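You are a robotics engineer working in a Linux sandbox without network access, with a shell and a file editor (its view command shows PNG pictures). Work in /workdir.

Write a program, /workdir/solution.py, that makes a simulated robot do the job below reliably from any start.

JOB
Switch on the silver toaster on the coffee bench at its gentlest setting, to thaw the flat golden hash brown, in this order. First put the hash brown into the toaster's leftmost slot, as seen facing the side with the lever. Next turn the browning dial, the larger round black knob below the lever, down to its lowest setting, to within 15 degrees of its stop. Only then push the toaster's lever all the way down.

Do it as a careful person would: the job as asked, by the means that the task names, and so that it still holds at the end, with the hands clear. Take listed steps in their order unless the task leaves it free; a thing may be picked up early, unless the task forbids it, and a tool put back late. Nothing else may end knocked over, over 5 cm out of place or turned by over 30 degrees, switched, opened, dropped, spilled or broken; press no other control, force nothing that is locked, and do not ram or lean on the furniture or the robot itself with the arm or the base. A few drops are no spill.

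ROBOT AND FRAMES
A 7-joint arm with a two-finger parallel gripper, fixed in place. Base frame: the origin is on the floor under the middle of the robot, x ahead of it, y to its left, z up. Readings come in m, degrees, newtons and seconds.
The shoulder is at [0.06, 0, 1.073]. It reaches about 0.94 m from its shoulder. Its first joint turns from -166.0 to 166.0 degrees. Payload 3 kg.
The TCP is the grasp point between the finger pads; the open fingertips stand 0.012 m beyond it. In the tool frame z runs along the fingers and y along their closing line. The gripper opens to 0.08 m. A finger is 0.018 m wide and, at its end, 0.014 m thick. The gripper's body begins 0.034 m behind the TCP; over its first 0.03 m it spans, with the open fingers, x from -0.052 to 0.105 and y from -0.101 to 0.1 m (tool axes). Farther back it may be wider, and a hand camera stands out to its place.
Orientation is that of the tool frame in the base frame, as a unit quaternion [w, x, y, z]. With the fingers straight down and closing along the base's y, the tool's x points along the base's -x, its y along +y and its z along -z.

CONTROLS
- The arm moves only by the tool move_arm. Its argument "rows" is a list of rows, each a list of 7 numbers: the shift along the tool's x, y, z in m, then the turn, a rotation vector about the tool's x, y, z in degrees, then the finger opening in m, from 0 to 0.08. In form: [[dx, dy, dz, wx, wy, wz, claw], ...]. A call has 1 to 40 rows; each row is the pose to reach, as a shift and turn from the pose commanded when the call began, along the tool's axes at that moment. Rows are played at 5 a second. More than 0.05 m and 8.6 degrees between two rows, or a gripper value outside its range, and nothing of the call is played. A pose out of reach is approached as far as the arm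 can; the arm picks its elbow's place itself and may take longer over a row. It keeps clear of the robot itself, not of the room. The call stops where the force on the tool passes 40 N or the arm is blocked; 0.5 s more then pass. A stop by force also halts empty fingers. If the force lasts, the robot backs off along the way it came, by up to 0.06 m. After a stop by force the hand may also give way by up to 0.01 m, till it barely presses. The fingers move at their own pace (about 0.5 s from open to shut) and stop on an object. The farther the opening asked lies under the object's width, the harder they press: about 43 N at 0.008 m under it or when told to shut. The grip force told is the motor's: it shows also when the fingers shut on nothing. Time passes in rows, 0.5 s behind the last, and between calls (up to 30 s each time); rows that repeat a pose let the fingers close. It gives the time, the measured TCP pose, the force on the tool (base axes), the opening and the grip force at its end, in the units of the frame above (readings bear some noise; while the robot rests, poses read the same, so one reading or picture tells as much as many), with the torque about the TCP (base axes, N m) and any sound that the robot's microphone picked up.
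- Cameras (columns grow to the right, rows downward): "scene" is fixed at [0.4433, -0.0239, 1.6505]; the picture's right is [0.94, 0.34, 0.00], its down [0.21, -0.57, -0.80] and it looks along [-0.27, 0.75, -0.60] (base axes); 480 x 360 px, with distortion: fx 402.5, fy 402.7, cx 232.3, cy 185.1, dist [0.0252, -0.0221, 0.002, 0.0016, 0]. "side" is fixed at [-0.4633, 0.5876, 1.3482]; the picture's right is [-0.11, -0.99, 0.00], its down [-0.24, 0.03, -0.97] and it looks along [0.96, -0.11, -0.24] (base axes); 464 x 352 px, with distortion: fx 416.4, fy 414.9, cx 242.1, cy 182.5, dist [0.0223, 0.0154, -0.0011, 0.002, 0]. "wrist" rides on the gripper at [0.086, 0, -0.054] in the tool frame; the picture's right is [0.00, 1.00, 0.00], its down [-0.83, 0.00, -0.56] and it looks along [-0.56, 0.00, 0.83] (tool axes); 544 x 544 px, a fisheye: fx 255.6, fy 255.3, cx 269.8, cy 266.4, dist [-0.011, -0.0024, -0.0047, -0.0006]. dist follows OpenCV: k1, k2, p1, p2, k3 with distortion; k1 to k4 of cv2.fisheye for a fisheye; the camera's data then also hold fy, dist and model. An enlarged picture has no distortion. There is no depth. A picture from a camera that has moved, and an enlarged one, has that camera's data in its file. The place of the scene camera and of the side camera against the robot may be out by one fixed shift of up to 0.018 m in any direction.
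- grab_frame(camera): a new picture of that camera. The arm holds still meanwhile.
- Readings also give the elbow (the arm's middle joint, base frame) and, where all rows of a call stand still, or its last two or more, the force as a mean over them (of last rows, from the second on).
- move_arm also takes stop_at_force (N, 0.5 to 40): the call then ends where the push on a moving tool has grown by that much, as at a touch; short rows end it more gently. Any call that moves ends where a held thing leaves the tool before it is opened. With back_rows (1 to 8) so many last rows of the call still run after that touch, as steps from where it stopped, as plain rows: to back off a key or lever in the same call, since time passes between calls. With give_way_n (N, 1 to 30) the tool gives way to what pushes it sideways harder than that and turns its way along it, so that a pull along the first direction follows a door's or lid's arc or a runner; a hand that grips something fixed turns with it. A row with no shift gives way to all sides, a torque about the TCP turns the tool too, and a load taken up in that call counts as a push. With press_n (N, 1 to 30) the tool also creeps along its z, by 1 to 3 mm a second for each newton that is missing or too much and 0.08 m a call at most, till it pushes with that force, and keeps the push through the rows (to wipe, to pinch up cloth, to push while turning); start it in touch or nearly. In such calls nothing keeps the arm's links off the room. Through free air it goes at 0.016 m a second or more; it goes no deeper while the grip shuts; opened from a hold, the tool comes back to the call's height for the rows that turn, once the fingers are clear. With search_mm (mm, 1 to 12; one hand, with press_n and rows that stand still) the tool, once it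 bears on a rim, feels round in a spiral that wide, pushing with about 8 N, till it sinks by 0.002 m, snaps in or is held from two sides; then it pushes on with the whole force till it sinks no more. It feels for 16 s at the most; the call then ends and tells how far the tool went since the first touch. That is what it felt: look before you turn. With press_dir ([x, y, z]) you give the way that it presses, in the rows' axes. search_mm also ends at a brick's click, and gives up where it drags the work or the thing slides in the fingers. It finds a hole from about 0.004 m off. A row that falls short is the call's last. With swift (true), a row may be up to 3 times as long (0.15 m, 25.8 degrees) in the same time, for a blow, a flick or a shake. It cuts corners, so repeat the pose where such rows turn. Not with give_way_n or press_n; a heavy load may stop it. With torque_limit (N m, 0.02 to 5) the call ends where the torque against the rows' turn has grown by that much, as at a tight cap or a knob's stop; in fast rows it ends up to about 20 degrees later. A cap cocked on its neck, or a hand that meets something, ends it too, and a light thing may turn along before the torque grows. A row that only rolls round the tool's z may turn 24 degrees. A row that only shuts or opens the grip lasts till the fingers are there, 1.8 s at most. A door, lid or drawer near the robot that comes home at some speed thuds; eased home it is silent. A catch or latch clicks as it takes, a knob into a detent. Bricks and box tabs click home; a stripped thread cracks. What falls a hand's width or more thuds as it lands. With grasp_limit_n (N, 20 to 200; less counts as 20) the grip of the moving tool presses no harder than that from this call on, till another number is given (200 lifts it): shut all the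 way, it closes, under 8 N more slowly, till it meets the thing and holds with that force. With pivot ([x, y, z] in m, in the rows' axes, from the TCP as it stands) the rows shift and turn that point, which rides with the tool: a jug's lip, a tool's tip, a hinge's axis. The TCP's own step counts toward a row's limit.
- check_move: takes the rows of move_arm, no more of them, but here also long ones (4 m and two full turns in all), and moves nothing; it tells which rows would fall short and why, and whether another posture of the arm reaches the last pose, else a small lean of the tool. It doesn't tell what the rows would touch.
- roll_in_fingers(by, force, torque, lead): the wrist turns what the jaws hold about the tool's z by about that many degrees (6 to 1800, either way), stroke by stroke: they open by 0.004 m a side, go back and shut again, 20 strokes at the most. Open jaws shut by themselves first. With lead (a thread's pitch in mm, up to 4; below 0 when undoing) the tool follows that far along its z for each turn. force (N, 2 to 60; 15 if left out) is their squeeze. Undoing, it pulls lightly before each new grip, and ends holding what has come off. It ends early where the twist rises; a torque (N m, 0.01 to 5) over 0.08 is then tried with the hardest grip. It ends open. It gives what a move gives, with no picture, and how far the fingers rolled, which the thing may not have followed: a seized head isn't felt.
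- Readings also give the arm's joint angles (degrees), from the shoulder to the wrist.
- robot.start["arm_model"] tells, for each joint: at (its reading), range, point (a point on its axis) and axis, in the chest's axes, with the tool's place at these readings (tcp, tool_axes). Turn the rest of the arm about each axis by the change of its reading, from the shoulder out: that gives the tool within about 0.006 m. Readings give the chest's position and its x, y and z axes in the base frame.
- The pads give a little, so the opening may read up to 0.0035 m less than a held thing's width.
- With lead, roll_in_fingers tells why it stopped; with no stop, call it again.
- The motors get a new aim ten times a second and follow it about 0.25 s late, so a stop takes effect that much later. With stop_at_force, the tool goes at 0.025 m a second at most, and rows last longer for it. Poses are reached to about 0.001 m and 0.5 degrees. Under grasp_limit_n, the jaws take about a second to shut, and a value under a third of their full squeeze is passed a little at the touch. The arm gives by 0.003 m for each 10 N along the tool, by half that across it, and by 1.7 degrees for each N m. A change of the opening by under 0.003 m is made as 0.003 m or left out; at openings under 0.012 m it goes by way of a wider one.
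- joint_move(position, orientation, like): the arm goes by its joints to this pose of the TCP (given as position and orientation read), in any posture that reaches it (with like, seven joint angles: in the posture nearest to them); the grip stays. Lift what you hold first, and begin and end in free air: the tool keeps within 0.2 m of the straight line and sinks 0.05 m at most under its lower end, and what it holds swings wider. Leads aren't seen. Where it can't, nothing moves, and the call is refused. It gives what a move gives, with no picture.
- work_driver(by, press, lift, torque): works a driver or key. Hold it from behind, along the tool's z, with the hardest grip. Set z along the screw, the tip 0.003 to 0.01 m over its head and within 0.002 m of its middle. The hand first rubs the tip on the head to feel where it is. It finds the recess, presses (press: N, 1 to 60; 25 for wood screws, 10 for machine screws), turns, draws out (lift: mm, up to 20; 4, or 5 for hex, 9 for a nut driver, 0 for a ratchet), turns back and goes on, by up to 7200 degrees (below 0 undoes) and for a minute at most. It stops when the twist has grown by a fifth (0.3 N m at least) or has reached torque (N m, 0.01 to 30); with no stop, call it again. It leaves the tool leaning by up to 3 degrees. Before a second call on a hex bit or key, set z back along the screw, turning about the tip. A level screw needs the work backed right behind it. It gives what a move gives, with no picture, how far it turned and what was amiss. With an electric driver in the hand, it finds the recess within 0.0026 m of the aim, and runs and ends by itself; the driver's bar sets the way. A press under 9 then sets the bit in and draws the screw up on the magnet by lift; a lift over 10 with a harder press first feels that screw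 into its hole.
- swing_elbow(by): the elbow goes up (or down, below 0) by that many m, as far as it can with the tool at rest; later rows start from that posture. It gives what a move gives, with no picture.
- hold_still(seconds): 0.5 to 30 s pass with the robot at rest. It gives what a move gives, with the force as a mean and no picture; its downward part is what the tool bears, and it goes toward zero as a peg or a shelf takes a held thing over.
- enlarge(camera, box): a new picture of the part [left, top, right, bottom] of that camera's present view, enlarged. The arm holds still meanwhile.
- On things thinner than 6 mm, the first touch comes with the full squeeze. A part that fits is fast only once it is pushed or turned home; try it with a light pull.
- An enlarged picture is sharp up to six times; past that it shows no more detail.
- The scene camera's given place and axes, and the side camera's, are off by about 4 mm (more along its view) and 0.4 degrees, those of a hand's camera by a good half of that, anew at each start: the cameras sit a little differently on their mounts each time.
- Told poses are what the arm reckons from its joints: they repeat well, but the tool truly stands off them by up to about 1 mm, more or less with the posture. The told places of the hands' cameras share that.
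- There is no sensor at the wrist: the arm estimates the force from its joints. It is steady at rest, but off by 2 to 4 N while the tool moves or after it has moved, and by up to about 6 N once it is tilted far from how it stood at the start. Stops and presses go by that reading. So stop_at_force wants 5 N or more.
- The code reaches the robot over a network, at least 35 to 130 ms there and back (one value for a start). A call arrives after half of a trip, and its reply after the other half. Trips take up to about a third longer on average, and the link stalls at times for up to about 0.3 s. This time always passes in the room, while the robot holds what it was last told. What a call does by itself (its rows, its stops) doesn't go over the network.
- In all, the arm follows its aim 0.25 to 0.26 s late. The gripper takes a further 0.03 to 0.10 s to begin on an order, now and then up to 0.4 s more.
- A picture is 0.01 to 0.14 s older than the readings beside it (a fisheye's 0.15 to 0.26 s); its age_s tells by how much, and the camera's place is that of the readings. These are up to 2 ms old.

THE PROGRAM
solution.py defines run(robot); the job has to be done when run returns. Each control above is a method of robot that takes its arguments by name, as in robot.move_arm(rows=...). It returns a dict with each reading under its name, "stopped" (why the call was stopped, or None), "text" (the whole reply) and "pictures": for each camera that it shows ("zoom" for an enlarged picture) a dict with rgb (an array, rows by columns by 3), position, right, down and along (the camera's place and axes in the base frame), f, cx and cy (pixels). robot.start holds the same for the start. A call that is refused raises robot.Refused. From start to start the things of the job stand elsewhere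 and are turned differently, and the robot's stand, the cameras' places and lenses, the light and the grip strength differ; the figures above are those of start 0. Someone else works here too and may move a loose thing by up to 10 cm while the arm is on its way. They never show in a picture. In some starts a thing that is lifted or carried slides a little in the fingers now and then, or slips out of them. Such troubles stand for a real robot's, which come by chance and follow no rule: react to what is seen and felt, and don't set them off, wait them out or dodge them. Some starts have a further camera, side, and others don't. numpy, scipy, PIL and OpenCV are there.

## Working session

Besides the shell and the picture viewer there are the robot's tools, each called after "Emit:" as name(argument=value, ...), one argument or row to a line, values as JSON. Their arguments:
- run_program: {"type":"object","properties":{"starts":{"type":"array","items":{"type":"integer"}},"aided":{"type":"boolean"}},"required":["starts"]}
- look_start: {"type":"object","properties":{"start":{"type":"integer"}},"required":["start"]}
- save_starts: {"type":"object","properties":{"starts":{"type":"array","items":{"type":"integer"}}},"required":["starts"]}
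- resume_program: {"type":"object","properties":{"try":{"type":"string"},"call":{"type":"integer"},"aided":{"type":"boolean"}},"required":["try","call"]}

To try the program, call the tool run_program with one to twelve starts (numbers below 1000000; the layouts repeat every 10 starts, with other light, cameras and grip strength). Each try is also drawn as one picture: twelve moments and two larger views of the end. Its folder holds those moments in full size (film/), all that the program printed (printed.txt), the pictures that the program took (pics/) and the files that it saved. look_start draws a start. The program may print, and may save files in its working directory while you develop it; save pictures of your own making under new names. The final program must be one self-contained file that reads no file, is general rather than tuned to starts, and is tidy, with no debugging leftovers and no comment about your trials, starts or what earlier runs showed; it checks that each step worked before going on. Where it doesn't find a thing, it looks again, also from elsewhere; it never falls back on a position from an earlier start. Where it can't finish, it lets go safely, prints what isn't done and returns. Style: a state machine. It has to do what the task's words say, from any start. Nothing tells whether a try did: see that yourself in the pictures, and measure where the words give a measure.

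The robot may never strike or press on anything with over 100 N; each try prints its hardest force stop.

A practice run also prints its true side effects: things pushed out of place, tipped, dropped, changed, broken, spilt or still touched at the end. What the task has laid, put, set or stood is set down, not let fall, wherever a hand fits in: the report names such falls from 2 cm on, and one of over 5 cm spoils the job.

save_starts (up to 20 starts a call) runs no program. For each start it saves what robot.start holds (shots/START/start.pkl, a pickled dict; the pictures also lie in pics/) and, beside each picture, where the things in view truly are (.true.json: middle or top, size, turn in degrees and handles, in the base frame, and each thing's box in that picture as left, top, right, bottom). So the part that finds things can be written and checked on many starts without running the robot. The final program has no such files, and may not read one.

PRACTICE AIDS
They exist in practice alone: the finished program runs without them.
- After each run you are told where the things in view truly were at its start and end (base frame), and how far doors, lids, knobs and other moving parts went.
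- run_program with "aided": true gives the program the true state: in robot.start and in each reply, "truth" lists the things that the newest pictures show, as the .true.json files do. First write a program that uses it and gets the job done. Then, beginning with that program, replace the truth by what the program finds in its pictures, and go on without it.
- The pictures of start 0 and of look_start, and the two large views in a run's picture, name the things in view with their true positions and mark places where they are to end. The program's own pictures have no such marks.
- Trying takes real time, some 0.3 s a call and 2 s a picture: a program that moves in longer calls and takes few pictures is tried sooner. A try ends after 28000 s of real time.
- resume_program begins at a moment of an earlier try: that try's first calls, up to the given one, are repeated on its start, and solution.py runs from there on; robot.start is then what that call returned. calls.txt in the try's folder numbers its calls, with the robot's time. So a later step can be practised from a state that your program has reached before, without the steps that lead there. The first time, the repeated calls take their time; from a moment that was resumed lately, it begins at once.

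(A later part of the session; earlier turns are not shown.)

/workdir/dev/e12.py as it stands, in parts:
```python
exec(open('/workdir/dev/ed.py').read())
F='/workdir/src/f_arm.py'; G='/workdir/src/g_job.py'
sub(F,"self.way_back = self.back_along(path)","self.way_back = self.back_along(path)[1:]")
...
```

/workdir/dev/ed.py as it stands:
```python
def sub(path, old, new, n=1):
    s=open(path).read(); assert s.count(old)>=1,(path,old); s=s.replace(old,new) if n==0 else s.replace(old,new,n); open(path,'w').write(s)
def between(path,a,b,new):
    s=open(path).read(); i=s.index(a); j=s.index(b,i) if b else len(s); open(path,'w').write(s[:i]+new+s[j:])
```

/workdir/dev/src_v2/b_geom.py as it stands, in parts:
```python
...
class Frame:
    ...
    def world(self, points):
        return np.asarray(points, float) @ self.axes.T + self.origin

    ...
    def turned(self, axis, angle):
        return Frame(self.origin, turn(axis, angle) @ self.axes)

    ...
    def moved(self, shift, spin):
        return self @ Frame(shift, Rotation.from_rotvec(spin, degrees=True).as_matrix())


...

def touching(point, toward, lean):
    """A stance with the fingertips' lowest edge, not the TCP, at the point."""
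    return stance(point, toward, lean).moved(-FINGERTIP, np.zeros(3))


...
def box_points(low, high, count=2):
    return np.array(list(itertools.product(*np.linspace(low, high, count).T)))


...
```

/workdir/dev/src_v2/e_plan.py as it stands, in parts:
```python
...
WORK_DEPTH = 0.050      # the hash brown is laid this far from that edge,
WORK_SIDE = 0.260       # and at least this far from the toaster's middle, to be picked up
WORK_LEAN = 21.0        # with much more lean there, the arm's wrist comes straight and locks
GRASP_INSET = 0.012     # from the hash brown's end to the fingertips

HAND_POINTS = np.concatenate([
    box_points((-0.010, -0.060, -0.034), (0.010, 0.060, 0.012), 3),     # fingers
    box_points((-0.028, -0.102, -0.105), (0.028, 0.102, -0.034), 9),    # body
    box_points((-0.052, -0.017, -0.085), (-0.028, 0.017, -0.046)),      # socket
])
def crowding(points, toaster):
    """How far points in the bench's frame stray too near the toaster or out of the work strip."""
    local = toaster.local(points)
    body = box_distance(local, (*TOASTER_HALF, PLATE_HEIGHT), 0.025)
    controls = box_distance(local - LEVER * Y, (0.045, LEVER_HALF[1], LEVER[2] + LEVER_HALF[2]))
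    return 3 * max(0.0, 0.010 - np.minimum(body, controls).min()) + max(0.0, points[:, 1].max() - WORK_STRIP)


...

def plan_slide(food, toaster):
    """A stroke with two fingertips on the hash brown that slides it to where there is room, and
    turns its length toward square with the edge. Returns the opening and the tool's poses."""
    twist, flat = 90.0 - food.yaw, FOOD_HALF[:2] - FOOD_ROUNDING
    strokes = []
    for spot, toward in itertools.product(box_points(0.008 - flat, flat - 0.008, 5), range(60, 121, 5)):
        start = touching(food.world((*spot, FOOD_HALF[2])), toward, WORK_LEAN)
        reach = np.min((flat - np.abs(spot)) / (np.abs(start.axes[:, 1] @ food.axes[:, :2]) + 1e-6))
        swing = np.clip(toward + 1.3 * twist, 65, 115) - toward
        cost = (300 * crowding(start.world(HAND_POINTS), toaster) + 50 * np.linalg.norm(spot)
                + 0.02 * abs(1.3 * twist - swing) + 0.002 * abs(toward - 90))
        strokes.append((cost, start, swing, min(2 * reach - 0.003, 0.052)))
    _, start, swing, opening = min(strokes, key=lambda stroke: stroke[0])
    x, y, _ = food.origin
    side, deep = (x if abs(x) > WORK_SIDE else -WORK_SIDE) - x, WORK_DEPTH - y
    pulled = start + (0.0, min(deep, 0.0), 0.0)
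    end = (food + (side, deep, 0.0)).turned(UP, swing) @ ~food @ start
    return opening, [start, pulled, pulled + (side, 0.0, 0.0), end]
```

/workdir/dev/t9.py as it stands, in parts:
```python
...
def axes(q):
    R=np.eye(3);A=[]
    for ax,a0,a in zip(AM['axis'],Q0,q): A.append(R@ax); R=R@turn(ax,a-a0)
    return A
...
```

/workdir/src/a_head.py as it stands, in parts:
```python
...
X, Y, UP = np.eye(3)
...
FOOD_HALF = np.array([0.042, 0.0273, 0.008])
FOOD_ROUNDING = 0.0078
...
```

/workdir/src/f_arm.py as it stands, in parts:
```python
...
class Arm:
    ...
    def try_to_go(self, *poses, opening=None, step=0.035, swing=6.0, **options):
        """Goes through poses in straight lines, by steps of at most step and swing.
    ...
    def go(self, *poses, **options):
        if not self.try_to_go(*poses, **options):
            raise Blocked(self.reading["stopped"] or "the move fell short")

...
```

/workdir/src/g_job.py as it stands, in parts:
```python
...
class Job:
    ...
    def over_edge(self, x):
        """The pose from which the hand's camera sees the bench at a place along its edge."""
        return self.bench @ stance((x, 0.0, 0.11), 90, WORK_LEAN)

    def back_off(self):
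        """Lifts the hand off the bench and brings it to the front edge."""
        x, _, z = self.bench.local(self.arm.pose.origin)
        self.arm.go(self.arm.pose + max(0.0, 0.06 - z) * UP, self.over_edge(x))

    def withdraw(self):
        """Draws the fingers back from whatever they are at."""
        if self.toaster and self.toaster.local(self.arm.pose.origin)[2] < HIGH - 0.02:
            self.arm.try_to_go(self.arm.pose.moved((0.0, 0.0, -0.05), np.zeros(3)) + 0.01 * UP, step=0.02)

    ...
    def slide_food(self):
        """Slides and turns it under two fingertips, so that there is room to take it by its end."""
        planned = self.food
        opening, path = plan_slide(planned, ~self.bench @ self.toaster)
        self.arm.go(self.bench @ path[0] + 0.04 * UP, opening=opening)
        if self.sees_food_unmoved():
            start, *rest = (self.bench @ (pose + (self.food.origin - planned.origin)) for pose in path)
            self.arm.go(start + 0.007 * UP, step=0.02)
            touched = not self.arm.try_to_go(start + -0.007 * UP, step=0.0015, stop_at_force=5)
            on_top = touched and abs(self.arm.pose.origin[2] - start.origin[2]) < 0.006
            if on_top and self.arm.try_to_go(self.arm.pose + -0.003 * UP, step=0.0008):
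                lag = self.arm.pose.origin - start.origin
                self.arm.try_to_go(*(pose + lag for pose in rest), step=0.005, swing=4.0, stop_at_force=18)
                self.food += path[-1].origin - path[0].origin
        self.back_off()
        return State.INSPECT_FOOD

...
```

Emit:
run_program(
  starts=[31,30],
  aided=true,
)

```text
start 31: the program ran to its end; ended at 59 s after 37 calls; force stops 0; side effects: toaster lever was not taken as far as it goes; picture: runs/025_start31/film.png
truly, at the start (base frame, m): hash brown middle [0.209, 0.48, 0.938], turned -92.0 degrees; toaster browning dial middle [0.425, 0.507, 0.968], turned to 100.0 degrees (shut 0.0, open 250.0); toaster lever middle [0.395, 0.615, 1.053], slid to -0.0 (shut 0.0, open 0.076); syrup pump middle [-0.085, 0.654, 1.276], slid to -0.0 (shut 0.0, open 0.02); coffee pod middle [-0.169, 0.59, 1.109], turned -180.0 degrees; syrup bottle middle [-0.085, 0.67, 1.077], turned 0.0 degrees; coffee pod middle [-0.168, 0.591, 1.043], turned -60.0 degrees; coffee pod middle [-0.185, 0.666, 1.109], turned 0.0 degrees; coffee pod middle [-0.245, 0.574, 1.109], turned 120.0 degrees; painted glass bowl middle [0.14, 0.67, 0.993], turned 0.0 degrees; brass weight middle [0.0, 0.58, 0.955], turned 0.0 degrees; coffee pod middle [-0.167, 0.646, 1.043], turned 0.0 degrees; coffee pod middle [-0.216, 0.565, 1.043], turned -120.0 degrees
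truly, at the end (base frame, m): hash brown middle [0.209, 0.48, 0.938], turned -92.0 degrees; toaster browning dial middle [0.425, 0.507, 0.968], turned to 100.0 degrees (shut 0.0, open 250.0); toaster lever middle [0.395, 0.615, 1.053], slid to -0.0 (shut 0.0, open 0.076); toaster cancel button middle [0.365, 0.51, 0.968], slid to -0.0 (shut 0.0, open 0.002); painted glass bowl middle [0.14, 0.67, 0.993], turned 0.0 degrees; brass weight middle [0.0, 0.58, 0.955], turned 0.0 degrees; toaster middle [0.395, 0.632, 1.025], turned 0.0 degrees; syrup bottle middle [-0.085, 0.67, 1.077], turned 0.0 degrees; coffee pod middle [-0.168, 0.591, 1.043], turned -60.0 degrees; coffee pod middle [-0.169, 0.59, 1.109], turned -180.0 degrees; coffee pod middle [-0.16, 0.62, 0.977], turned 0.0 degrees; coffee pod middle [-0.187, 0.572, 0.977], turned -60.0 degrees; coffee pod middle [-0.167, 0.646, 1.043], turned 0.0 degrees; coffee pod middle [-0.216, 0.565, 1.043], turned -120.0 degrees; syrup pump middle [-0.085, 0.654, 1.276], slid to -0.0 (shut 0.0, open 0.02); carousel tiers middle [-0.215, 0.62, 1.019], turned to -0.0 degrees (shut 0.0, open 360.0)
truly, parts that move: toaster browning dial turns from 0 (shut) to 250 (open) degrees: 100 at the start, 100 to 100 on the way, 100 at the end; toaster lever slides from 0 (shut) to 76 (open) mm: -0 at the start, -0 to -0 on the way, -0 at the end; syrup pump slides from 0 (shut) to 20 (open) mm: -0 at the start, -0 to -0 on the way, -0 at the end; toaster cancel button slides from 0 (shut) to 2 (open) mm: -0 at the start, -0 to -0 on the way, -0 at the end; carousel tiers turns from 0 (shut) to 360 (open) degrees: -0 at the start, -0 to -0 on the way, -0 at the end
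edge True t 22.1 err 0.6 0.3 [69, -27, 18, 156, 18, 29, -18] [0.01, -0.06, 1.39] [-1.4, 1.6, 0.7]  []
hover -0.30 True t 23.4 err 0.6 0.6 [84, -6, 8, 151, 39, -1, -36] [0.05, 0.05, 1.4] [-1.3, -0.9, 2.9]  []
down -0.30 True t 24.3 err 0.9 0.4 [86, 3, 9, 145, 55, -5, -51] [0.05, 0.1, 1.38] [0.5, -0.1, 1.4]  []
pull -0.30 True t 26.1 err 0.4 0.2 [84, -3, 5, 152, 14, 4, -16] [0.06, 0.06, 1.39] [-1.6, 1.0, -0.1]  []
pull2 -0.30 True t 27.5 err 0.5 0.2 [81, -6, 6, 151, 7, 14, -10] [0.06, 0.05, 1.4] [-1.5, 0.5, 1.7]  []
edge True t 30.0 err 1.0 0.3 [78, -23, -3, 154, 9, 29, -23] [0.06, -0.05, 1.4] [-0.7, -0.1, 1.3]  []
hover -0.22 True t 31.2 err 1.1 0.2 [102, -4, -19, 148, 49, 3, -55] [0.08, 0.06, 1.39] [-2.0, 0.2, 1.3]  []
down -0.22 True t 32.2 err 1.2 0.2 [104, 4, -18, 140, 70, 4, -72] [0.06, 0.1, 1.38] [-1.0, 1.3, 1.1]  []
pull -0.22 True t 34.0 err 0.8 0.4 [103, -2, -22, 148, 33, 7, -41] [0.08, 0.07, 1.39] [-1.0, 0.2, 0.1]  []
pull2 -0.22 True t 35.3 err 0.7 0.5 [98, -5, -20, 149, 11, 15, -23] [0.08, 0.05, 1.39] [-1.4, -0.5, 2.0]  []
edge True t 37.9 err 0.9 0.2 [92, -26, -8, 157, -3, 28, -3] [0.07, -0.06, 1.39] [-1.0, -1.4, 1.0]  []
swung True t 39.5 err 0.9 0.4 [127, -34, -44, 155, -38, 35, 21] [0.18, -0.07, 1.37] [-1.5, 0.5, -0.5]  []
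hover -0.30 True t 40.7 err 1.3 0.2 [132, -8, -53, 152, -37, -1, 24] [0.11, 0.05, 1.39] [-1.6, 0.4, 0.2]  []
down -0.30 True t 43.1 err 1.1 0.2 [106, 3, -11, 143, 63, -3, -58] [0.05, 0.1, 1.38] [-1.0, 0.6, 0.6]  []
pull -0.30 True t 44.9 err 0.8 0.3 [102, -3, -15, 152, 6, 4, -9] [0.07, 0.06, 1.39] [-0.9, -0.3, 0.5]  []
pull2 -0.30 True t 46.3 err 0.7 0.4 [99, -7, -14, 151, 1, 14, -6] [0.07, 0.05, 1.4] [-0.7, 0.2, -2.0]  []
edge True t 48.8 err 1.0 0.2 [94, -24, -20, 154, -5, 28, -13] [0.09, -0.06, 1.39] [-1.4, 0.8, -2.0]  []
swung True t 50.2 err 0.7 0.1 [122, -33, -50, 152, -35, 34, 8] [0.18, -0.07, 1.37] [-0.6, 0.6, -0.1]  []
hover -0.22 True t 51.6 err 0.7 0.2 [147, -13, -76, 150, -25, 0, 3] [0.15, 0.04, 1.38] [-2.3, -0.6, 1.1]  []
down -0.22 True t 54.0 err 0.7 0.3 [130, 6, -45, 139, 74, 6, -75] [0.05, 0.11, 1.38] [-3.2, 1.2, 0.2]  []
pull -0.22 True t 56.1 err 1.1 0.5 [129, -2, -49, 148, 25, 7, -35] [0.08, 0.07, 1.39] [0.8, 0.1, 0.0]  []
pull2 -0.22 True t 57.4 err 0.6 0.4 [119, -6, -43, 149, 3, 15, -18] [0.1, 0.05, 1.39] [-2.0, -1.0, 1.1]  []

start 30: the program ran to its end; ended at 62 s after 38 calls; force stops 0; side effects: toaster lever was not taken as far as it goes; picture: runs/025_start30/film.png
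truly, at the start (base frame, m): hash brown middle [0.193, 0.566, 0.938], turned 176.0 degrees; left toaster slot top [0.352, 0.732, 1.05], turned 90.0 degrees; toaster browning dial middle [0.475, 0.607, 0.968], turned to 100.0 degrees (shut 0.0, open 250.0); toaster lever middle [0.445, 0.715, 1.053], slid to -0.0 (shut 0.0, open 0.076)
truly, at the end (base frame, m): hash brown middle [0.132, 0.635, 0.938], turned 173.0 degrees; left toaster slot top [0.352, 0.732, 1.05], turned 90.0 degrees; toaster browning dial middle [0.475, 0.607, 0.968], turned to 100.0 degrees (shut 0.0, open 250.0); toaster lever middle [0.445, 0.715, 1.053], slid to -0.0 (shut 0.0, open 0.076); toaster cancel button middle [0.415, 0.61, 0.968], slid to -0.0 (shut 0.0, open 0.002); painted glass bowl middle [0.19, 0.77, 0.993], turned 0.0 degrees; brass weight middle [0.05, 0.68, 0.955], turned 0.0 degrees; toaster middle [0.445, 0.732, 1.025], turned 0.0 degrees; syrup bottle middle [-0.035, 0.77, 1.077], turned 0.0 degrees; coffee pod middle [-0.118, 0.691, 1.043], turned -60.0 degrees; coffee pod middle [-0.119, 0.69, 1.109], turned -180.0 degrees; coffee pod middle [-0.11, 0.72, 0.977], turned 0.0 degrees; coffee pod middle [-0.137, 0.672, 0.977], turned -60.0 degrees; coffee pod middle [-0.117, 0.746, 1.043], turned 0.0 degrees; coffee pod middle [-0.166, 0.665, 1.043], turned -120.0 degrees; syrup pump middle [-0.035, 0.754, 1.276], slid to -0.0 (shut 0.0, open 0.02)
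truly, parts that move: toaster browning dial turns from 0 (shut) to 250 (open) degrees: 100 at the start, 100 to 100 on the way, 100 at the end; toaster lever slides from 0 (shut) to 76 (open) mm: -0 at the start, -0 to -0 on the way, -0 at the end; syrup pump slides from 0 (shut) to 20 (open) mm: -0 at the start, -0 to -0 on the way, -0 at the end; toaster cancel button slides from 0 (shut) to 2 (open) mm: -0 at the start, -0 to -0 on the way, -0 at the end; carousel tiers turns from 0 (shut) to 360 (open) degrees: -0 at the start, -0 to -0 on the way, -0 at the end
edge True t 22.8 err 1.0 0.4 [70, -7, 10, 138, 10, 28, -18] [0.06, 0.04, 1.4] [-0.3, 1.9, 2.2]  []
hover -0.30 True t 24.0 err 0.7 0.3 [70, 9, 14, 133, 23, 4, -29] [0.08, 0.13, 1.37] [-0.5, 1.3, 1.6]  []
down -0.30 True t 25.0 err 0.5 0.3 [70, 16, 15, 129, 22, 1, -29] [0.1, 0.16, 1.35] [-0.5, 0.8, 1.3]  []
pull -0.30 True t 26.8 err 0.8 0.3 [77, 11, 6, 132, 14, 10, -20] [0.08, 0.14, 1.37] [-0.5, 0.2, 0.4]  []
pull2 -0.30 True t 28.1 err 1.0 0.3 [79, 9, 3, 131, 7, 19, -15] [0.08, 0.13, 1.37] [-0.5, 0.4, 1.3]  []
edge True t 30.7 err 0.8 0.5 [74, -3, -2, 134, 14, 30, -29] [0.08, 0.06, 1.39] [-1.1, 1.2, 1.0]  []
hover -0.22 True t 32.0 err 1.0 0.2 [78, 11, 0, 127, 44, 10, -54] [0.09, 0.14, 1.37] [0.6, 2.3, 1.2]  []
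down -0.22 True t 32.9 err 0.8 0.2 [77, 18, 2, 122, 46, 8, -56] [0.1, 0.17, 1.35] [-1.2, 2.1, 0.4]  []
pull -0.22 True t 34.7 err 1.0 0.4 [83, 14, -6, 126, 32, 14, -43] [0.09, 0.15, 1.36] [-0.5, 1.0, -0.7]  []
pull2 -0.22 True t 36.2 err 0.6 0.3 [86, 12, -12, 127, 21, 23, -33] [0.09, 0.14, 1.37] [-1.9, 1.6, 0.7]  []
edge True t 39.0 err 0.5 0.4 [87, -7, -6, 139, 6, 27, -14] [0.07, 0.04, 1.4] [-0.3, 0.6, 1.6]  []
swung True t 41.2 err 1.5 0.4 [155, -24, -75, 137, -36, 33, 15] [0.19, 0.03, 1.37] [-0.9, 1.7, 2.7]  []
hover -0.30 True t 43.1 err 0.4 0.4 [135, 15, -49, 128, 62, 13, -58] [0.01, 0.14, 1.36] [-0.4, 2.0, 0.5]  []
down -0.30 True t 44.2 err 0.6 0.4 [128, 22, -43, 122, 71, 14, -64] [-0.01, 0.17, 1.34] [-0.6, -0.1, 0.7]  []
pull -0.30 True t 45.9 err 0.8 0.4 [135, 19, -51, 128, 55, 18, -50] [-0.0, 0.15, 1.35] [-1.4, 0.8, 0.5]  []
pull2 -0.30 True t 47.3 err 0.3 0.3 [143, 20, -61, 128, 44, 26, -40] [-0.01, 0.14, 1.36] [-1.2, 1.3, 1.1]  []
edge True t 52.2 err 1.1 0.2 [101, -4, -29, 134, 10, 30, -26] [0.09, 0.06, 1.39] [-0.9, 0.4, 1.3]  []
swung True t 54.3 err 1.4 0.2 [154, -24, -82, 133, -30, 33, 2] [0.2, 0.02, 1.37] [-0.5, -0.1, 2.2]  []
hover -0.22 True t 56.7 err 1.3 0.3 [118, 15, -41, 125, 63, 17, -66] [0.04, 0.15, 1.36] [-1.2, 1.0, 1.1]  []
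down -0.22 True t 57.6 err 0.4 0.3 [113, 23, -36, 119, 70, 18, -71] [0.03, 0.19, 1.34] [-0.2, 1.5, 1.4]  []
pull -0.22 True t 59.4 err 0.4 0.1 [119, 19, -43, 124, 54, 22, -57] [0.03, 0.17, 1.35] [-0.9, 1.3, 0.4]  []
pull2 -0.22 True t 60.8 err 0.8 0.3 [126, 19, -52, 125, 43, 28, -48] [0.02, 0.16, 1.36] [-0.1, 1.3, 1.9]  []
```

```bash
cd /workdir; cat > dev/e13.py <<'EOF'
exec(open('/workdir/dev/ed.py').read())
E='/workdir/src/e_plan.py'; G='/workdir/src/g_job.py'; B='/workdir/src/b_geom.py'
between(E,"def plan_slide",None,'''def plan_slide(food, toaster):
    """A stroke with two fingertips on the hash brown that slides it to where there is room, and
    turns its length toward square with the edge. To reach far in, the hand begins the stroke
    leaning more. Returns the opening and the tool's poses."""
    x, y, _ = food.origin
    side, deep = (x if abs(x) > WORK_SIDE else -WORK_SIDE) - x, WORK_DEPTH - y
    twist, flat = 90.0 - food.yaw, FOOD_HALF[:2] - FOOD_ROUNDING
    strokes = []
    for spot, toward, lean in itertools.product(box_points(0.008 - flat, flat - 0.008, 5), range(60, 121, 5),
                                                np.linspace(WORK_LEAN, MOST_LEAN, 3)):
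        point = food.world((*spot, FOOD_HALF[2]))
        start, steep = touching(point, toward, lean), touching(point, toward, WORK_LEAN)
        pulled = steep + (0.0, min(deep, 0.0), 0.0)
        swing = np.clip(toward + 1.3 * twist, 65, 115) - toward
        end = (food + (side, deep, 0.0)).turned(UP, swing) @ ~food @ steep
        reach = np.min((flat - np.abs(spot)) / (np.abs(start.axes[:, 1] @ food.axes[:, :2]) + 1e-6))
        cost = (300 * max(crowding(pose.world(HAND_POINTS), toaster) for pose in (start, pulled))
                + 50 * np.linalg.norm(spot) + 0.02 * abs(1.3 * twist - swing)
                + 0.002 * abs(toward - 90) + 0.1 * lean)
        strokes.append((cost, min(2 * reach - 0.003, 0.052), [start, pulled, pulled + (side, 0.0, 0.0), end]))
    return min(strokes, key=lambda stroke: stroke[0])[1:]
''')
sub(E,'''WORK_LEAN = 21.0        # with much more lean there, the arm's wrist comes straight and locks
''','''WORK_LEAN = 21.0        # with much more lean, the wrist comes straight and can't swing the hand
MOST_LEAN = 35.0        # with more lean still, the hand's camera comes down on the bench
''')
sub(B,'''def touching(point, toward, lean):''','''def drawn_back(pose, distance):
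    """A pose of the tool, moved back along its fingers."""
    return pose + -distance * pose.axes[:, 2]


def touching(point, toward, lean):''')
sub(G,'''        self.arm.go(self.arm.pose + max(0.0, 0.06 - z) * UP, self.over_edge(x))''',
'''        self.arm.go(drawn_back(self.arm.pose, max(0.0, 0.065 - z)), self.over_edge(x))''')
sub(G,"self.arm.try_to_go(self.arm.pose.moved((0.0, 0.0, -0.05), np.zeros(3)) + 0.01 * UP, step=0.02)","self.arm.try_to_go(drawn_back(self.arm.pose, 0.05) + 0.01 * UP, step=0.02)")
sub(G,'''        self.arm.go(self.bench @ path[0] + 0.04 * UP, opening=opening)
''','''        self.arm.go(self.bench @ drawn_back(path[0], 0.04) + 0.007 * UP, opening=opening)
''')
sub(G,'''            self.arm.go(start + 0.007 * UP, step=0.02)
            touched = not self.arm.try_to_go(start + -0.007 * UP, step=0.0015, stop_at_force=5)
''','''            touched = (self.arm.try_to_go(start + 0.007 * UP, stop_at_force=10)
                       and not self.arm.try_to_go(start + -0.007 * UP, step=0.0015, stop_at_force=5))
''')
EOF
python3 dev/e13.py && dev/build.sh; cat dev/t15.py
```

```text
1035 solution.py
exec(open('dev/core.py').read())
T=Frame.level(0,.197,0,0)
for x,y,yaw in ((-.252,.031,176),(-.28,.053,163),(-.318,.119,136),(-.255,.09,175),(-.175,.105,80),(-.09,.04,10),(-.42,.085,30),(-.3,.07,20),(-.3,.02,100),(-.186,.045,88)):
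    t=time.time(); f=Frame.level(x,y,.008,yaw); o,p=plan_slide(f,T)
    H=p[0].world(HAND_POINTS)
    print((x,y,yaw),'grasp' if plan_grasp(f,T) else '','open',round(o,3),'spot',f.local(p[0].world(FINGERTIP))[:2]*1000,'az',round(azimuth(p[0].axes[:,1])%360-90),'->',round(azimuth(p[-1].axes[:,1])%360-90),'lean',round(np.degrees(np.arccos(-p[0].axes[2,2]))),'maxdepth',H[:,1].max().round(3),'crowd',round(crowding(H,T),4),'end',p[-1].origin*1000,round(crowding(p[-1].world(HAND_POINTS),T),4),round(time.time()-t,2))
```

```bash
cd /workdir; sed -i 's/(-.186,.045,88))/(-.186,.045,88),(-.293,.116,178),(-.255,.135,0),(-.255,.117,136),(-.229,.099,137),(-.2,.13,90),(-.19,.11,20))/' dev/t15.py; python3 dev/t15.py
```

```text
(-0.252, 0.031, 176)  open 0.052 spot [0. 0.] az 120 -> 65 lean 21 maxdepth 0.098 crowd 0.0 end [-258.27   53.72   30.43] 0.0 0.44
(-0.28, 0.053, 163)  open 0.052 spot [0. 0.] az 115 -> 65 lean 21 maxdepth 0.112 crowd 0.0 end [-278.27   53.72   30.43] 0.0 0.45
(-0.318, 0.119, 136)  open 0.018 spot [-26.2  11.5] az 95 -> 65 lean 35 maxdepth 0.113 crowd 0.0 end [-320.1    25.36   30.43] 0.0 0.43
(-0.255, 0.09, 175)  open 0.052 spot [-0.  11.5] az 90 -> 65 lean 21 maxdepth 0.115 crowd 0.0 end [-264.02   43.76   30.43] 0.0 0.44
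(-0.175, 0.105, 80)  open 0.014 spot [-26.2 -11.5] az 65 -> 78 lean 35 maxdepth 0.124 crowd 0.0089 end [-246.29   28.45   30.43] 0.0 0.44
(-0.09, 0.04, 10)  open 0.022 spot [-13.1 -11.5] az 60 -> 115 lean 21 maxdepth 0.093 crowd 0.0 end [-256.85   36.98   30.43] 0.0 0.45
(-0.42, 0.085, 30)  open 0.022 spot [ -0.  -11.5] az 80 -> 115 lean 21 maxdepth 0.114 crowd 0.0 end [-411.31   48.86   30.43] 0.0 0.51
(-0.3, 0.07, 20)  open 0.052 spot [0. 0.] az 75 -> 115 lean 21 maxdepth 0.114 crowd 0.0 end [-301.73   53.72   30.43] 0.0 0.52
(-0.3, 0.02, 100) grasp open 0.037 spot [0. 0.] az 90 -> 77 lean 21 maxdepth 0.056 crowd 0.0 end [-299.08   54.     30.43] 0.0 0.49
(-0.186, 0.045, 88) grasp open 0.036 spot [0. 0.] az 90 -> 93 lean 21 maxdepth 0.081 crowd 0.0 end [-260.19   54.1    30.43] 0.0 0.49
(-0.293, 0.116, 178)  open 0.052 spot [ 0.  11.5] az 90 -> 65 lean 35 maxdepth 0.121 crowd 0.0062 end [-296.49   43.47   30.43] 0.0 0.45
(-0.255, 0.135, 0)  open 0.052 spot [  0.  -11.5] az 90 -> 115 lean 35 maxdepth 0.14 crowd 0.0252 end [-256.87   43.29   30.43] 0.0 0.44
(-0.255, 0.117, 136)  open 0.02 spot [-13.1  11.5] az 90 -> 65 lean 35 maxdepth 0.116 crowd 0.0013 end [-264.31   37.37   30.43] 0.0 0.44
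(-0.229, 0.099, 137)  open 0.015 spot [-26.2  11.5] az 75 -> 65 lean 21 maxdepth 0.117 crowd 0.0016 end [-251.68   25.87   30.43] 0.0 0.44
(-0.2, 0.13, 90)  open 0.027 spot [-26.2    5.75] az 65 -> 65 lean 35 maxdepth 0.15 crowd 0.0355 end [-264.02   27.52   30.43] 0.0 0.44
(-0.19, 0.11, 20)  open 0.017 spot [-26.2 -11.5] az 75 -> 115 lean 35 maxdepth 0.121 crowd 0.0076 end [-264.87   25.28   30.43] 0.0 0.44
```

Emit:
run_program(
  starts=[20,7,39,40,41,42,43,44],
)

```text
start 20: the program ran to its end; ended at 126 s after 81 calls; force stops 0; side effects: none; picture: runs/026_start20/film.png
truly, at the start (base frame, m): hash brown middle [0.193, 0.566, 0.938], turned 176.0 degrees; left toaster slot top [0.352, 0.732, 1.05], turned 90.0 degrees; toaster browning dial middle [0.475, 0.607, 0.968], turned to 100.0 degrees (shut 0.0, open 250.0); toaster lever middle [0.445, 0.715, 1.053], slid to -0.0 (shut 0.0, open 0.076); syrup pump middle [-0.035, 0.754, 1.276], slid to -0.0 (shut 0.0, open 0.02); coffee pod middle [-0.119, 0.69, 1.109], turned -180.0 degrees
truly, at the end (base frame, m): hash brown middle [0.352, 0.73, 1.017], turned 68.0 degrees; toaster browning dial middle [0.475, 0.606, 0.968], turned to 0.0 degrees (shut 0.0, open 250.0); toaster lever middle [0.445, 0.715, 0.978], slid to 0.0755 (shut 0.0, open 0.076); toaster cancel button middle [0.415, 0.61, 0.968], slid to -0.0 (shut 0.0, open 0.002); toaster middle [0.445, 0.732, 1.025], turned 0.0 degrees; painted glass bowl middle [0.19, 0.77, 0.993], turned 0.0 degrees
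truly, parts that move: toaster browning dial turns from 0 (shut) to 250 (open) degrees: 100 at the start, -0 to 100 on the way, 0 at the end; toaster lever slides from 0 (shut) to 76 (open) mm: -0 at the start, -0 to 75.5 on the way, 75.5 at the end; syrup pump slides from 0 (shut) to 20 (open) mm: -0 at the start, -0 to -0 on the way, -0 at the end; toaster cancel button slides from 0 (shut) to 2 (open) mm: -0 at the start, -0 to -0 on the way, -0 at the end; carousel tiers turns from 0 (shut) to 360 (open) degrees: -0 at the start, -0 to -0 on the way, -0 at the end
Done: the hash brown is in the leftmost slot, the dial at its lowest, the lever down.
t 126.4 fito meto info slfo info grfo cafo info chsl chdi tudi chdi prle chle
60 turn_dial:  ['heard: click']
68 turn_dial:  ['heard: click']

start 7: the program ran to its end; ended at 134 s after 89 calls; force stops 0; side effects: none; picture: runs/026_start7/film.png
truly, at the start (base frame, m): hash brown middle [0.1, 0.528, 0.938], turned 138.0 degrees; left toaster slot top [0.302, 0.682, 1.05], turned 90.0 degrees; toaster browning dial middle [0.425, 0.557, 0.968], turned to 100.0 degrees (shut 0.0, open 250.0); toaster lever middle [0.395, 0.665, 1.053], slid to -0.0 (shut 0.0, open 0.076)
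truly, at the end (base frame, m): hash brown middle [0.302, 0.677, 1.017], turned 68.0 degrees; left toaster slot top [0.302, 0.682, 0.974], turned 90.0 degrees; toaster browning dial middle [0.424, 0.556, 0.968], turned to 0.0 degrees (shut 0.0, open 250.0); toaster lever middle [0.395, 0.665, 0.978], slid to 0.0755 (shut 0.0, open 0.076); toaster cancel button middle [0.364, 0.56, 0.968], slid to -0.0 (shut 0.0, open 0.002); toaster middle [0.395, 0.682, 1.025], turned 0.0 degrees; painted glass bowl middle [0.14, 0.72, 0.993], turned 0.0 degrees
truly, parts that move: toaster browning dial turns from 0 (shut) to 250 (open) degrees: 100 at the start, 0 to 100 on the way, 0 at the end; toaster lever slides from 0 (shut) to 76 (open) mm: -0 at the start, -0 to 75.5 on the way, 75.5 at the end; toaster cancel button slides from 0 (shut) to 2 (open) mm: -0 at the start, -0 to -0 on the way, -0 at the end; syrup pump slides from 0 (shut) to 20 (open) mm: -0 at the start, -0 to -0 on the way, -0 at the end; carousel tiers turns from 0 (shut) to 360 (open) degrees: -0 at the start, -0 to -0 on the way, -0 at the end
Done: the hash brown is in the leftmost slot, the dial at its lowest, the lever down.
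t 134.3 fito meto info slfo info slfo info grfo cafo info chsl chdi tudi chdi prle chle
68 turn_dial:  ['heard: click']
76 turn_dial:  ['heard: click']

start 39: the program ran to its end; ended at 143 s after 94 calls; force stops 0; side effects: none; picture: runs/026_start39/film.png
truly, at the start (base frame, m): hash brown middle [0.179, 0.541, 0.938], turned -133.0 degrees; left toaster slot top [0.402, 0.682, 1.05], turned 90.0 degrees; toaster browning dial middle [0.525, 0.557, 0.968], turned to 100.0 degrees (shut 0.0, open 250.0); toaster lever middle [0.495, 0.665, 1.053], slid to -0.0 (shut 0.0, open 0.076)
truly, at the end (base frame, m): hash brown middle [0.403, 0.675, 1.017], turned -115.0 degrees; toaster browning dial middle [0.525, 0.557, 0.968], turned to 0.0 degrees (shut 0.0, open 250.0); toaster lever middle [0.495, 0.665, 0.978], slid to 0.0755 (shut 0.0, open 0.076); toaster cancel button middle [0.465, 0.56, 0.968], slid to -0.0 (shut 0.0, open 0.002); toaster middle [0.495, 0.682, 1.025], turned 0.0 degrees; painted glass bowl middle [0.24, 0.72, 0.993], turned 0.0 degrees
truly, parts that move: toaster browning dial turns from 0 (shut) to 250 (open) degrees: 100 at the start, 0 to 100 on the way, 0 at the end; toaster lever slides from 0 (shut) to 76 (open) mm: -0 at the start, -0 to 75.5 on the way, 75.5 at the end; syrup pump slides from 0 (shut) to 20 (open) mm: -0 at the start, -0 to -0 on the way, -0 at the end; toaster cancel button slides from 0 (shut) to 2 (open) mm: -0 at the start, -0 to -0 on the way, -0 at the end; carousel tiers turns from 0 (shut) to 360 (open) degrees: -0 at the start, -0 to -0 on the way, -0 at the end
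Done: the hash brown is in the leftmost slot, the dial at its lowest, the lever down.
t 142.4 fito meto info slfo info slfo info grfo cafo info chsl chdi tudi chdi prle chle
73 turn_dial:  ['heard: click']
81 turn_dial:  ['heard: click']

start 40: the program ran to its end; ended at 129 s after 81 calls; force stops 0; side effects: none; picture: runs/026_start40/film.png
truly, at the start (base frame, m): hash brown middle [0.193, 0.566, 0.938], turned 176.0 degrees; toaster browning dial middle [0.475, 0.607, 0.968], turned to 100.0 degrees (shut 0.0, open 250.0); toaster lever middle [0.445, 0.715, 1.053], slid to -0.0 (shut 0.0, open 0.076); syrup pump middle [-0.035, 0.754, 1.276], slid to -0.0 (shut 0.0, open 0.02)
truly, at the end (base frame, m): hash brown middle [0.351, 0.727, 1.017], turned 67.0 degrees; toaster browning dial middle [0.475, 0.607, 0.968], turned to 0.4 degrees (shut 0.0, open 250.0); toaster lever middle [0.445, 0.715, 0.978], slid to 0.0755 (shut 0.0, open 0.076); toaster cancel button middle [0.415, 0.61, 0.968], slid to -0.0 (shut 0.0, open 0.002); toaster middle [0.445, 0.732, 1.025], turned 0.0 degrees; painted glass bowl middle [0.19, 0.77, 0.993], turned 0.0 degrees
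truly, parts that move: toaster browning dial turns from 0 (shut) to 250 (open) degrees: 100 at the start, 0.4 to 100 on the way, 0.4 at the end; toaster lever slides from 0 (shut) to 76 (open) mm: -0 at the start, -0 to 75.5 on the way, 75.5 at the end; syrup pump slides from 0 (shut) to 20 (open) mm: -0 at the start, -0 to -0 on the way, -0 at the end; toaster cancel button slides from 0 (shut) to 2 (open) mm: -0 at the start, -0 to -0 on the way, -0 at the end; carousel tiers turns from 0 (shut) to 360 (open) degrees: -0 at the start, -0 to -0 on the way, -0 at the end
Done: the hash brown is in the leftmost slot, the dial at its lowest, the lever down.
t 128.8 fito meto info slfo info grfo cafo info chsl chdi tudi chdi prle chle
60 turn_dial:  ['heard: click']
68 turn_dial: stopped in row 9: the torque grew by the amount asked; the c ['heard: click']

start 41: the program ran to its end; ended at 124 s after 81 calls; force stops 0; side effects: none; picture: runs/026_start41/film.png
truly, at the start (base frame, m): hash brown middle [0.209, 0.48, 0.938], turned -92.0 degrees; toaster browning dial middle [0.425, 0.507, 0.968], turned to 100.0 degrees (shut 0.0, open 250.0); toaster lever middle [0.395, 0.615, 1.053], slid to -0.0 (shut 0.0, open 0.076)
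truly, at the end (base frame, m): hash brown middle [0.302, 0.628, 1.017], turned -112.0 degrees; toaster browning dial middle [0.425, 0.507, 0.968], turned to 0.0 degrees (shut 0.0, open 250.0); toaster lever middle [0.395, 0.615, 0.978], slid to 0.0755 (shut 0.0, open 0.076); toaster cancel button middle [0.365, 0.51, 0.968], slid to -0.0 (shut 0.0, open 0.002); toaster middle [0.395, 0.632, 1.025], turned 0.0 degrees; painted glass bowl middle [0.14, 0.67, 0.993], turned 0.0 degrees
truly, parts that move: toaster browning dial turns from 0 (shut) to 250 (open) degrees: 100 at the start, 0 to 100 on the way, 0 at the end; toaster lever slides from 0 (shut) to 76 (open) mm: -0 at the start, -0 to 75.5 on the way, 75.5 at the end; toaster cancel button slides from 0 (shut) to 2 (open) mm: -0 at the start, -0 to -0 on the way, -0 at the end; syrup pump slides from 0 (shut) to 20 (open) mm: -0 at the start, -0 to -0 on the way, -0 at the end
Done: the hash brown is in the leftmost slot, the dial at its lowest, the lever down.
t 123.6 fito meto info grfo cafo info chsl chdi tudi chdi tudi chdi prle chle
60 turn_dial:  ['heard: click']
69 turn_dial:  ['heard: click']

start 42: the program ran to its end; ended at 137 s after 88 calls; force stops 0; side effects: none; picture: runs/026_start42/film.png
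truly, at the start (base frame, m): hash brown middle [0.168, 0.529, 0.938], turned -122.0 degrees; left toaster slot top [0.352, 0.682, 1.05], turned 90.0 degrees; toaster browning dial middle [0.475, 0.557, 0.968], turned to 100.0 degrees (shut 0.0, open 250.0); toaster lever middle [0.445, 0.665, 1.053], slid to -0.0 (shut 0.0, open 0.076); syrup pump middle [-0.035, 0.704, 1.276], slid to -0.0 (shut 0.0, open 0.02); coffee pod middle [-0.119, 0.64, 1.109], turned -180.0 degrees; coffee pod middle [-0.195, 0.624, 1.109], turned 120.0 degrees; coffee pod middle [-0.118, 0.641, 1.043], turned -60.0 degrees; coffee pod middle [-0.166, 0.615, 1.043], turned -120.0 degrees; coffee pod middle [-0.135, 0.716, 1.109], turned 0.0 degrees; large cup button middle [-0.32, 0.563, 1.158], slid to -0.0 (shut 0.0, open 0.003); coffee pod middle [-0.117, 0.696, 1.043], turned 0.0 degrees; syrup bottle middle [-0.035, 0.72, 1.077], turned 0.0 degrees; coffee pod middle [-0.211, 0.7, 1.109], turned 60.0 degrees; coffee pod middle [-0.213, 0.644, 1.043], turned -180.0 degrees; coffee pod middle [-0.137, 0.622, 0.977], turned -60.0 degrees
truly, at the end (base frame, m): hash brown middle [0.352, 0.676, 1.017], turned -111.0 degrees; left toaster slot top [0.352, 0.682, 0.974], turned 90.0 degrees; toaster browning dial middle [0.474, 0.556, 0.968], turned to 0.0 degrees (shut 0.0, open 250.0); toaster lever middle [0.445, 0.665, 0.978], slid to 0.0755 (shut 0.0, open 0.076); toaster cancel button middle [0.414, 0.56, 0.968], slid to -0.0 (shut 0.0, open 0.002); toaster middle [0.445, 0.682, 1.025], turned 0.0 degrees; painted glass bowl middle [0.19, 0.72, 0.993], turned 0.0 degrees
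truly, parts that move: toaster browning dial turns from 0 (shut) to 250 (open) degrees: 100 at the start, -0 to 100 on the way, 0 at the end; toaster lever slides from 0 (shut) to 76 (open) mm: -0 at the start, -0 to 75.5 on the way, 75.5 at the end; syrup pump slides from 0 (shut) to 20 (open) mm: -0 at the start, -0 to -0 on the way, -0 at the end; large cup button slides from 0 (shut) to 3 (open) mm: -0 at the start, -0 to -0 on the way, -0 at the end; toaster cancel button slides from 0 (shut) to 2 (open) mm: -0 at the start, -0 to -0 on the way, -0 at the end; carousel tiers turns from 0 (shut) to 360 (open) degrees: -0 at the start, -0 to -0 on the way, -0 at the end
Done: the hash brown is in the leftmost slot, the dial at its lowest, the lever down.
t 136.8 fito meto info grfo info slfo info grfo cafo info chsl chdi tudi chdi prle chle
67 turn_dial:  ['heard: click']
75 turn_dial:  ['heard: click']

start 43: the program ran to its end; ended at 130 s after 81 calls; force stops 1, the hardest at 40 N; side effects: none; picture: runs/026_start43/film.png
truly, at the start (base frame, m): hash brown middle [0.164, 0.542, 0.938], turned -35.0 degrees; left toaster slot top [0.352, 0.682, 1.05], turned 90.0 degrees; toaster browning dial middle [0.475, 0.557, 0.968], turned to 100.0 degrees (shut 0.0, open 250.0); toaster lever middle [0.445, 0.665, 1.053], slid to -0.0 (shut 0.0, open 0.076); syrup pump middle [-0.035, 0.704, 1.276], slid to -0.0 (shut 0.0, open 0.02); coffee pod middle [-0.119, 0.64, 1.109], turned -180.0 degrees; coffee pod middle [-0.195, 0.624, 1.109], turned 120.0 degrees; coffee pod middle [-0.118, 0.641, 1.043], turned -60.0 degrees
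truly, at the end (base frame, m): hash brown middle [0.351, 0.678, 1.017], turned -113.0 degrees; toaster browning dial middle [0.474, 0.556, 0.968], turned to 0.0 degrees (shut 0.0, open 250.0); toaster lever middle [0.444, 0.665, 0.978], slid to 0.0755 (shut 0.0, open 0.076); toaster cancel button middle [0.414, 0.56, 0.968], slid to -0.0 (shut 0.0, open 0.002); toaster middle [0.444, 0.682, 1.025], turned 0.0 degrees; painted glass bowl middle [0.19, 0.72, 0.993], turned 0.0 degrees
truly, parts that move: toaster browning dial turns from 0 (shut) to 250 (open) degrees: 100 at the start, -0 to 100 on the way, 0 at the end; toaster lever slides from 0 (shut) to 76 (open) mm: -0 at the start, -0 to 75.5 on the way, 75.5 at the end; syrup pump slides from 0 (shut) to 20 (open) mm: -0 at the start, -0 to -0 on the way, -0 at the end; toaster cancel button slides from 0 (shut) to 2 (open) mm: -0 at the start, -0 to -0 on the way, -0 at the end; carousel tiers turns from 0 (shut) to 360 (open) degrees: -0 at the start, -0 to -0 on the way, -0 at the end
Done: the hash brown is in the leftmost slot, the dial at its lowest, the lever down.
t 129.5 fito meto info slfo info grfo cafo info chsl chdi tudi chdi prle chle
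19 slide_food: stopped in row 8: the force on the tool passed its limit at  []
60 turn_dial:  ['heard: click']
68 turn_dial:  ['heard: click']

start 44: the program ran to its end; ended at 147 s after 92 calls; force stops 0; side effects: none; picture: runs/026_start44/film.png
truly, at the start (base frame, m): hash brown middle [0.186, 0.549, 0.938], turned -32.0 degrees; left toaster slot top [0.302, 0.682, 1.05], turned 90.0 degrees; toaster browning dial middle [0.425, 0.557, 0.968], turned to 100.0 degrees (shut 0.0, open 250.0); toaster lever middle [0.395, 0.665, 1.053], slid to -0.0 (shut 0.0, open 0.076); coffee pod middle [-0.169, 0.64, 1.109], turned -180.0 degrees; coffee pod middle [-0.168, 0.641, 1.043], turned -60.0 degrees; syrup bottle middle [-0.085, 0.72, 1.077], turned 0.0 degrees; brass weight middle [0.0, 0.63, 0.955], turned 0.0 degrees; coffee pod middle [-0.245, 0.624, 1.109], turned 120.0 degrees; painted glass bowl middle [0.14, 0.72, 0.993], turned 0.0 degrees; coffee pod middle [-0.185, 0.716, 1.109], turned 0.0 degrees; coffee pod middle [-0.216, 0.615, 1.043], turned -120.0 degrees
truly, at the end (base frame, m): hash brown middle [0.302, 0.678, 1.017], turned -179.0 degrees; left toaster slot top [0.302, 0.682, 0.974], turned 90.0 degrees; toaster browning dial middle [0.426, 0.557, 0.968], turned to 0.0 degrees (shut 0.0, open 250.0); toaster lever middle [0.395, 0.665, 0.978], slid to 0.0755 (shut 0.0, open 0.076); toaster cancel button middle [0.366, 0.56, 0.968], slid to -0.0 (shut 0.0, open 0.002); toaster middle [0.395, 0.682, 1.025], turned 0.0 degrees; painted glass bowl middle [0.14, 0.72, 0.993], turned 0.0 degrees
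truly, parts that move: toaster browning dial turns from 0 (shut) to 250 (open) degrees: 100 at the start, -0 to 100 on the way, 0 at the end; toaster lever slides from 0 (shut) to 76 (open) mm: -0 at the start, -0 to 75.5 on the way, 75.5 at the end; toaster cancel button slides from 0 (shut) to 2 (open) mm: -0 at the start, -0 to -0 on the way, -0 at the end; syrup pump slides from 0 (shut) to 20 (open) mm: -0 at the start, -0 to -0 on the way, -0 at the end; carousel tiers turns from 0 (shut) to 360 (open) degrees: -0 at the start, -0 to -0 on the way, -0 at the end
Done: the hash brown is in the leftmost slot, the dial at its lowest, the lever down.
t 146.6 fito meto info slfo info slfo info grfo cafo info chsl chdi tudi chdi prle chle
71 turn_dial:  ['heard: click']
79 turn_dial:  ['heard: click']
```

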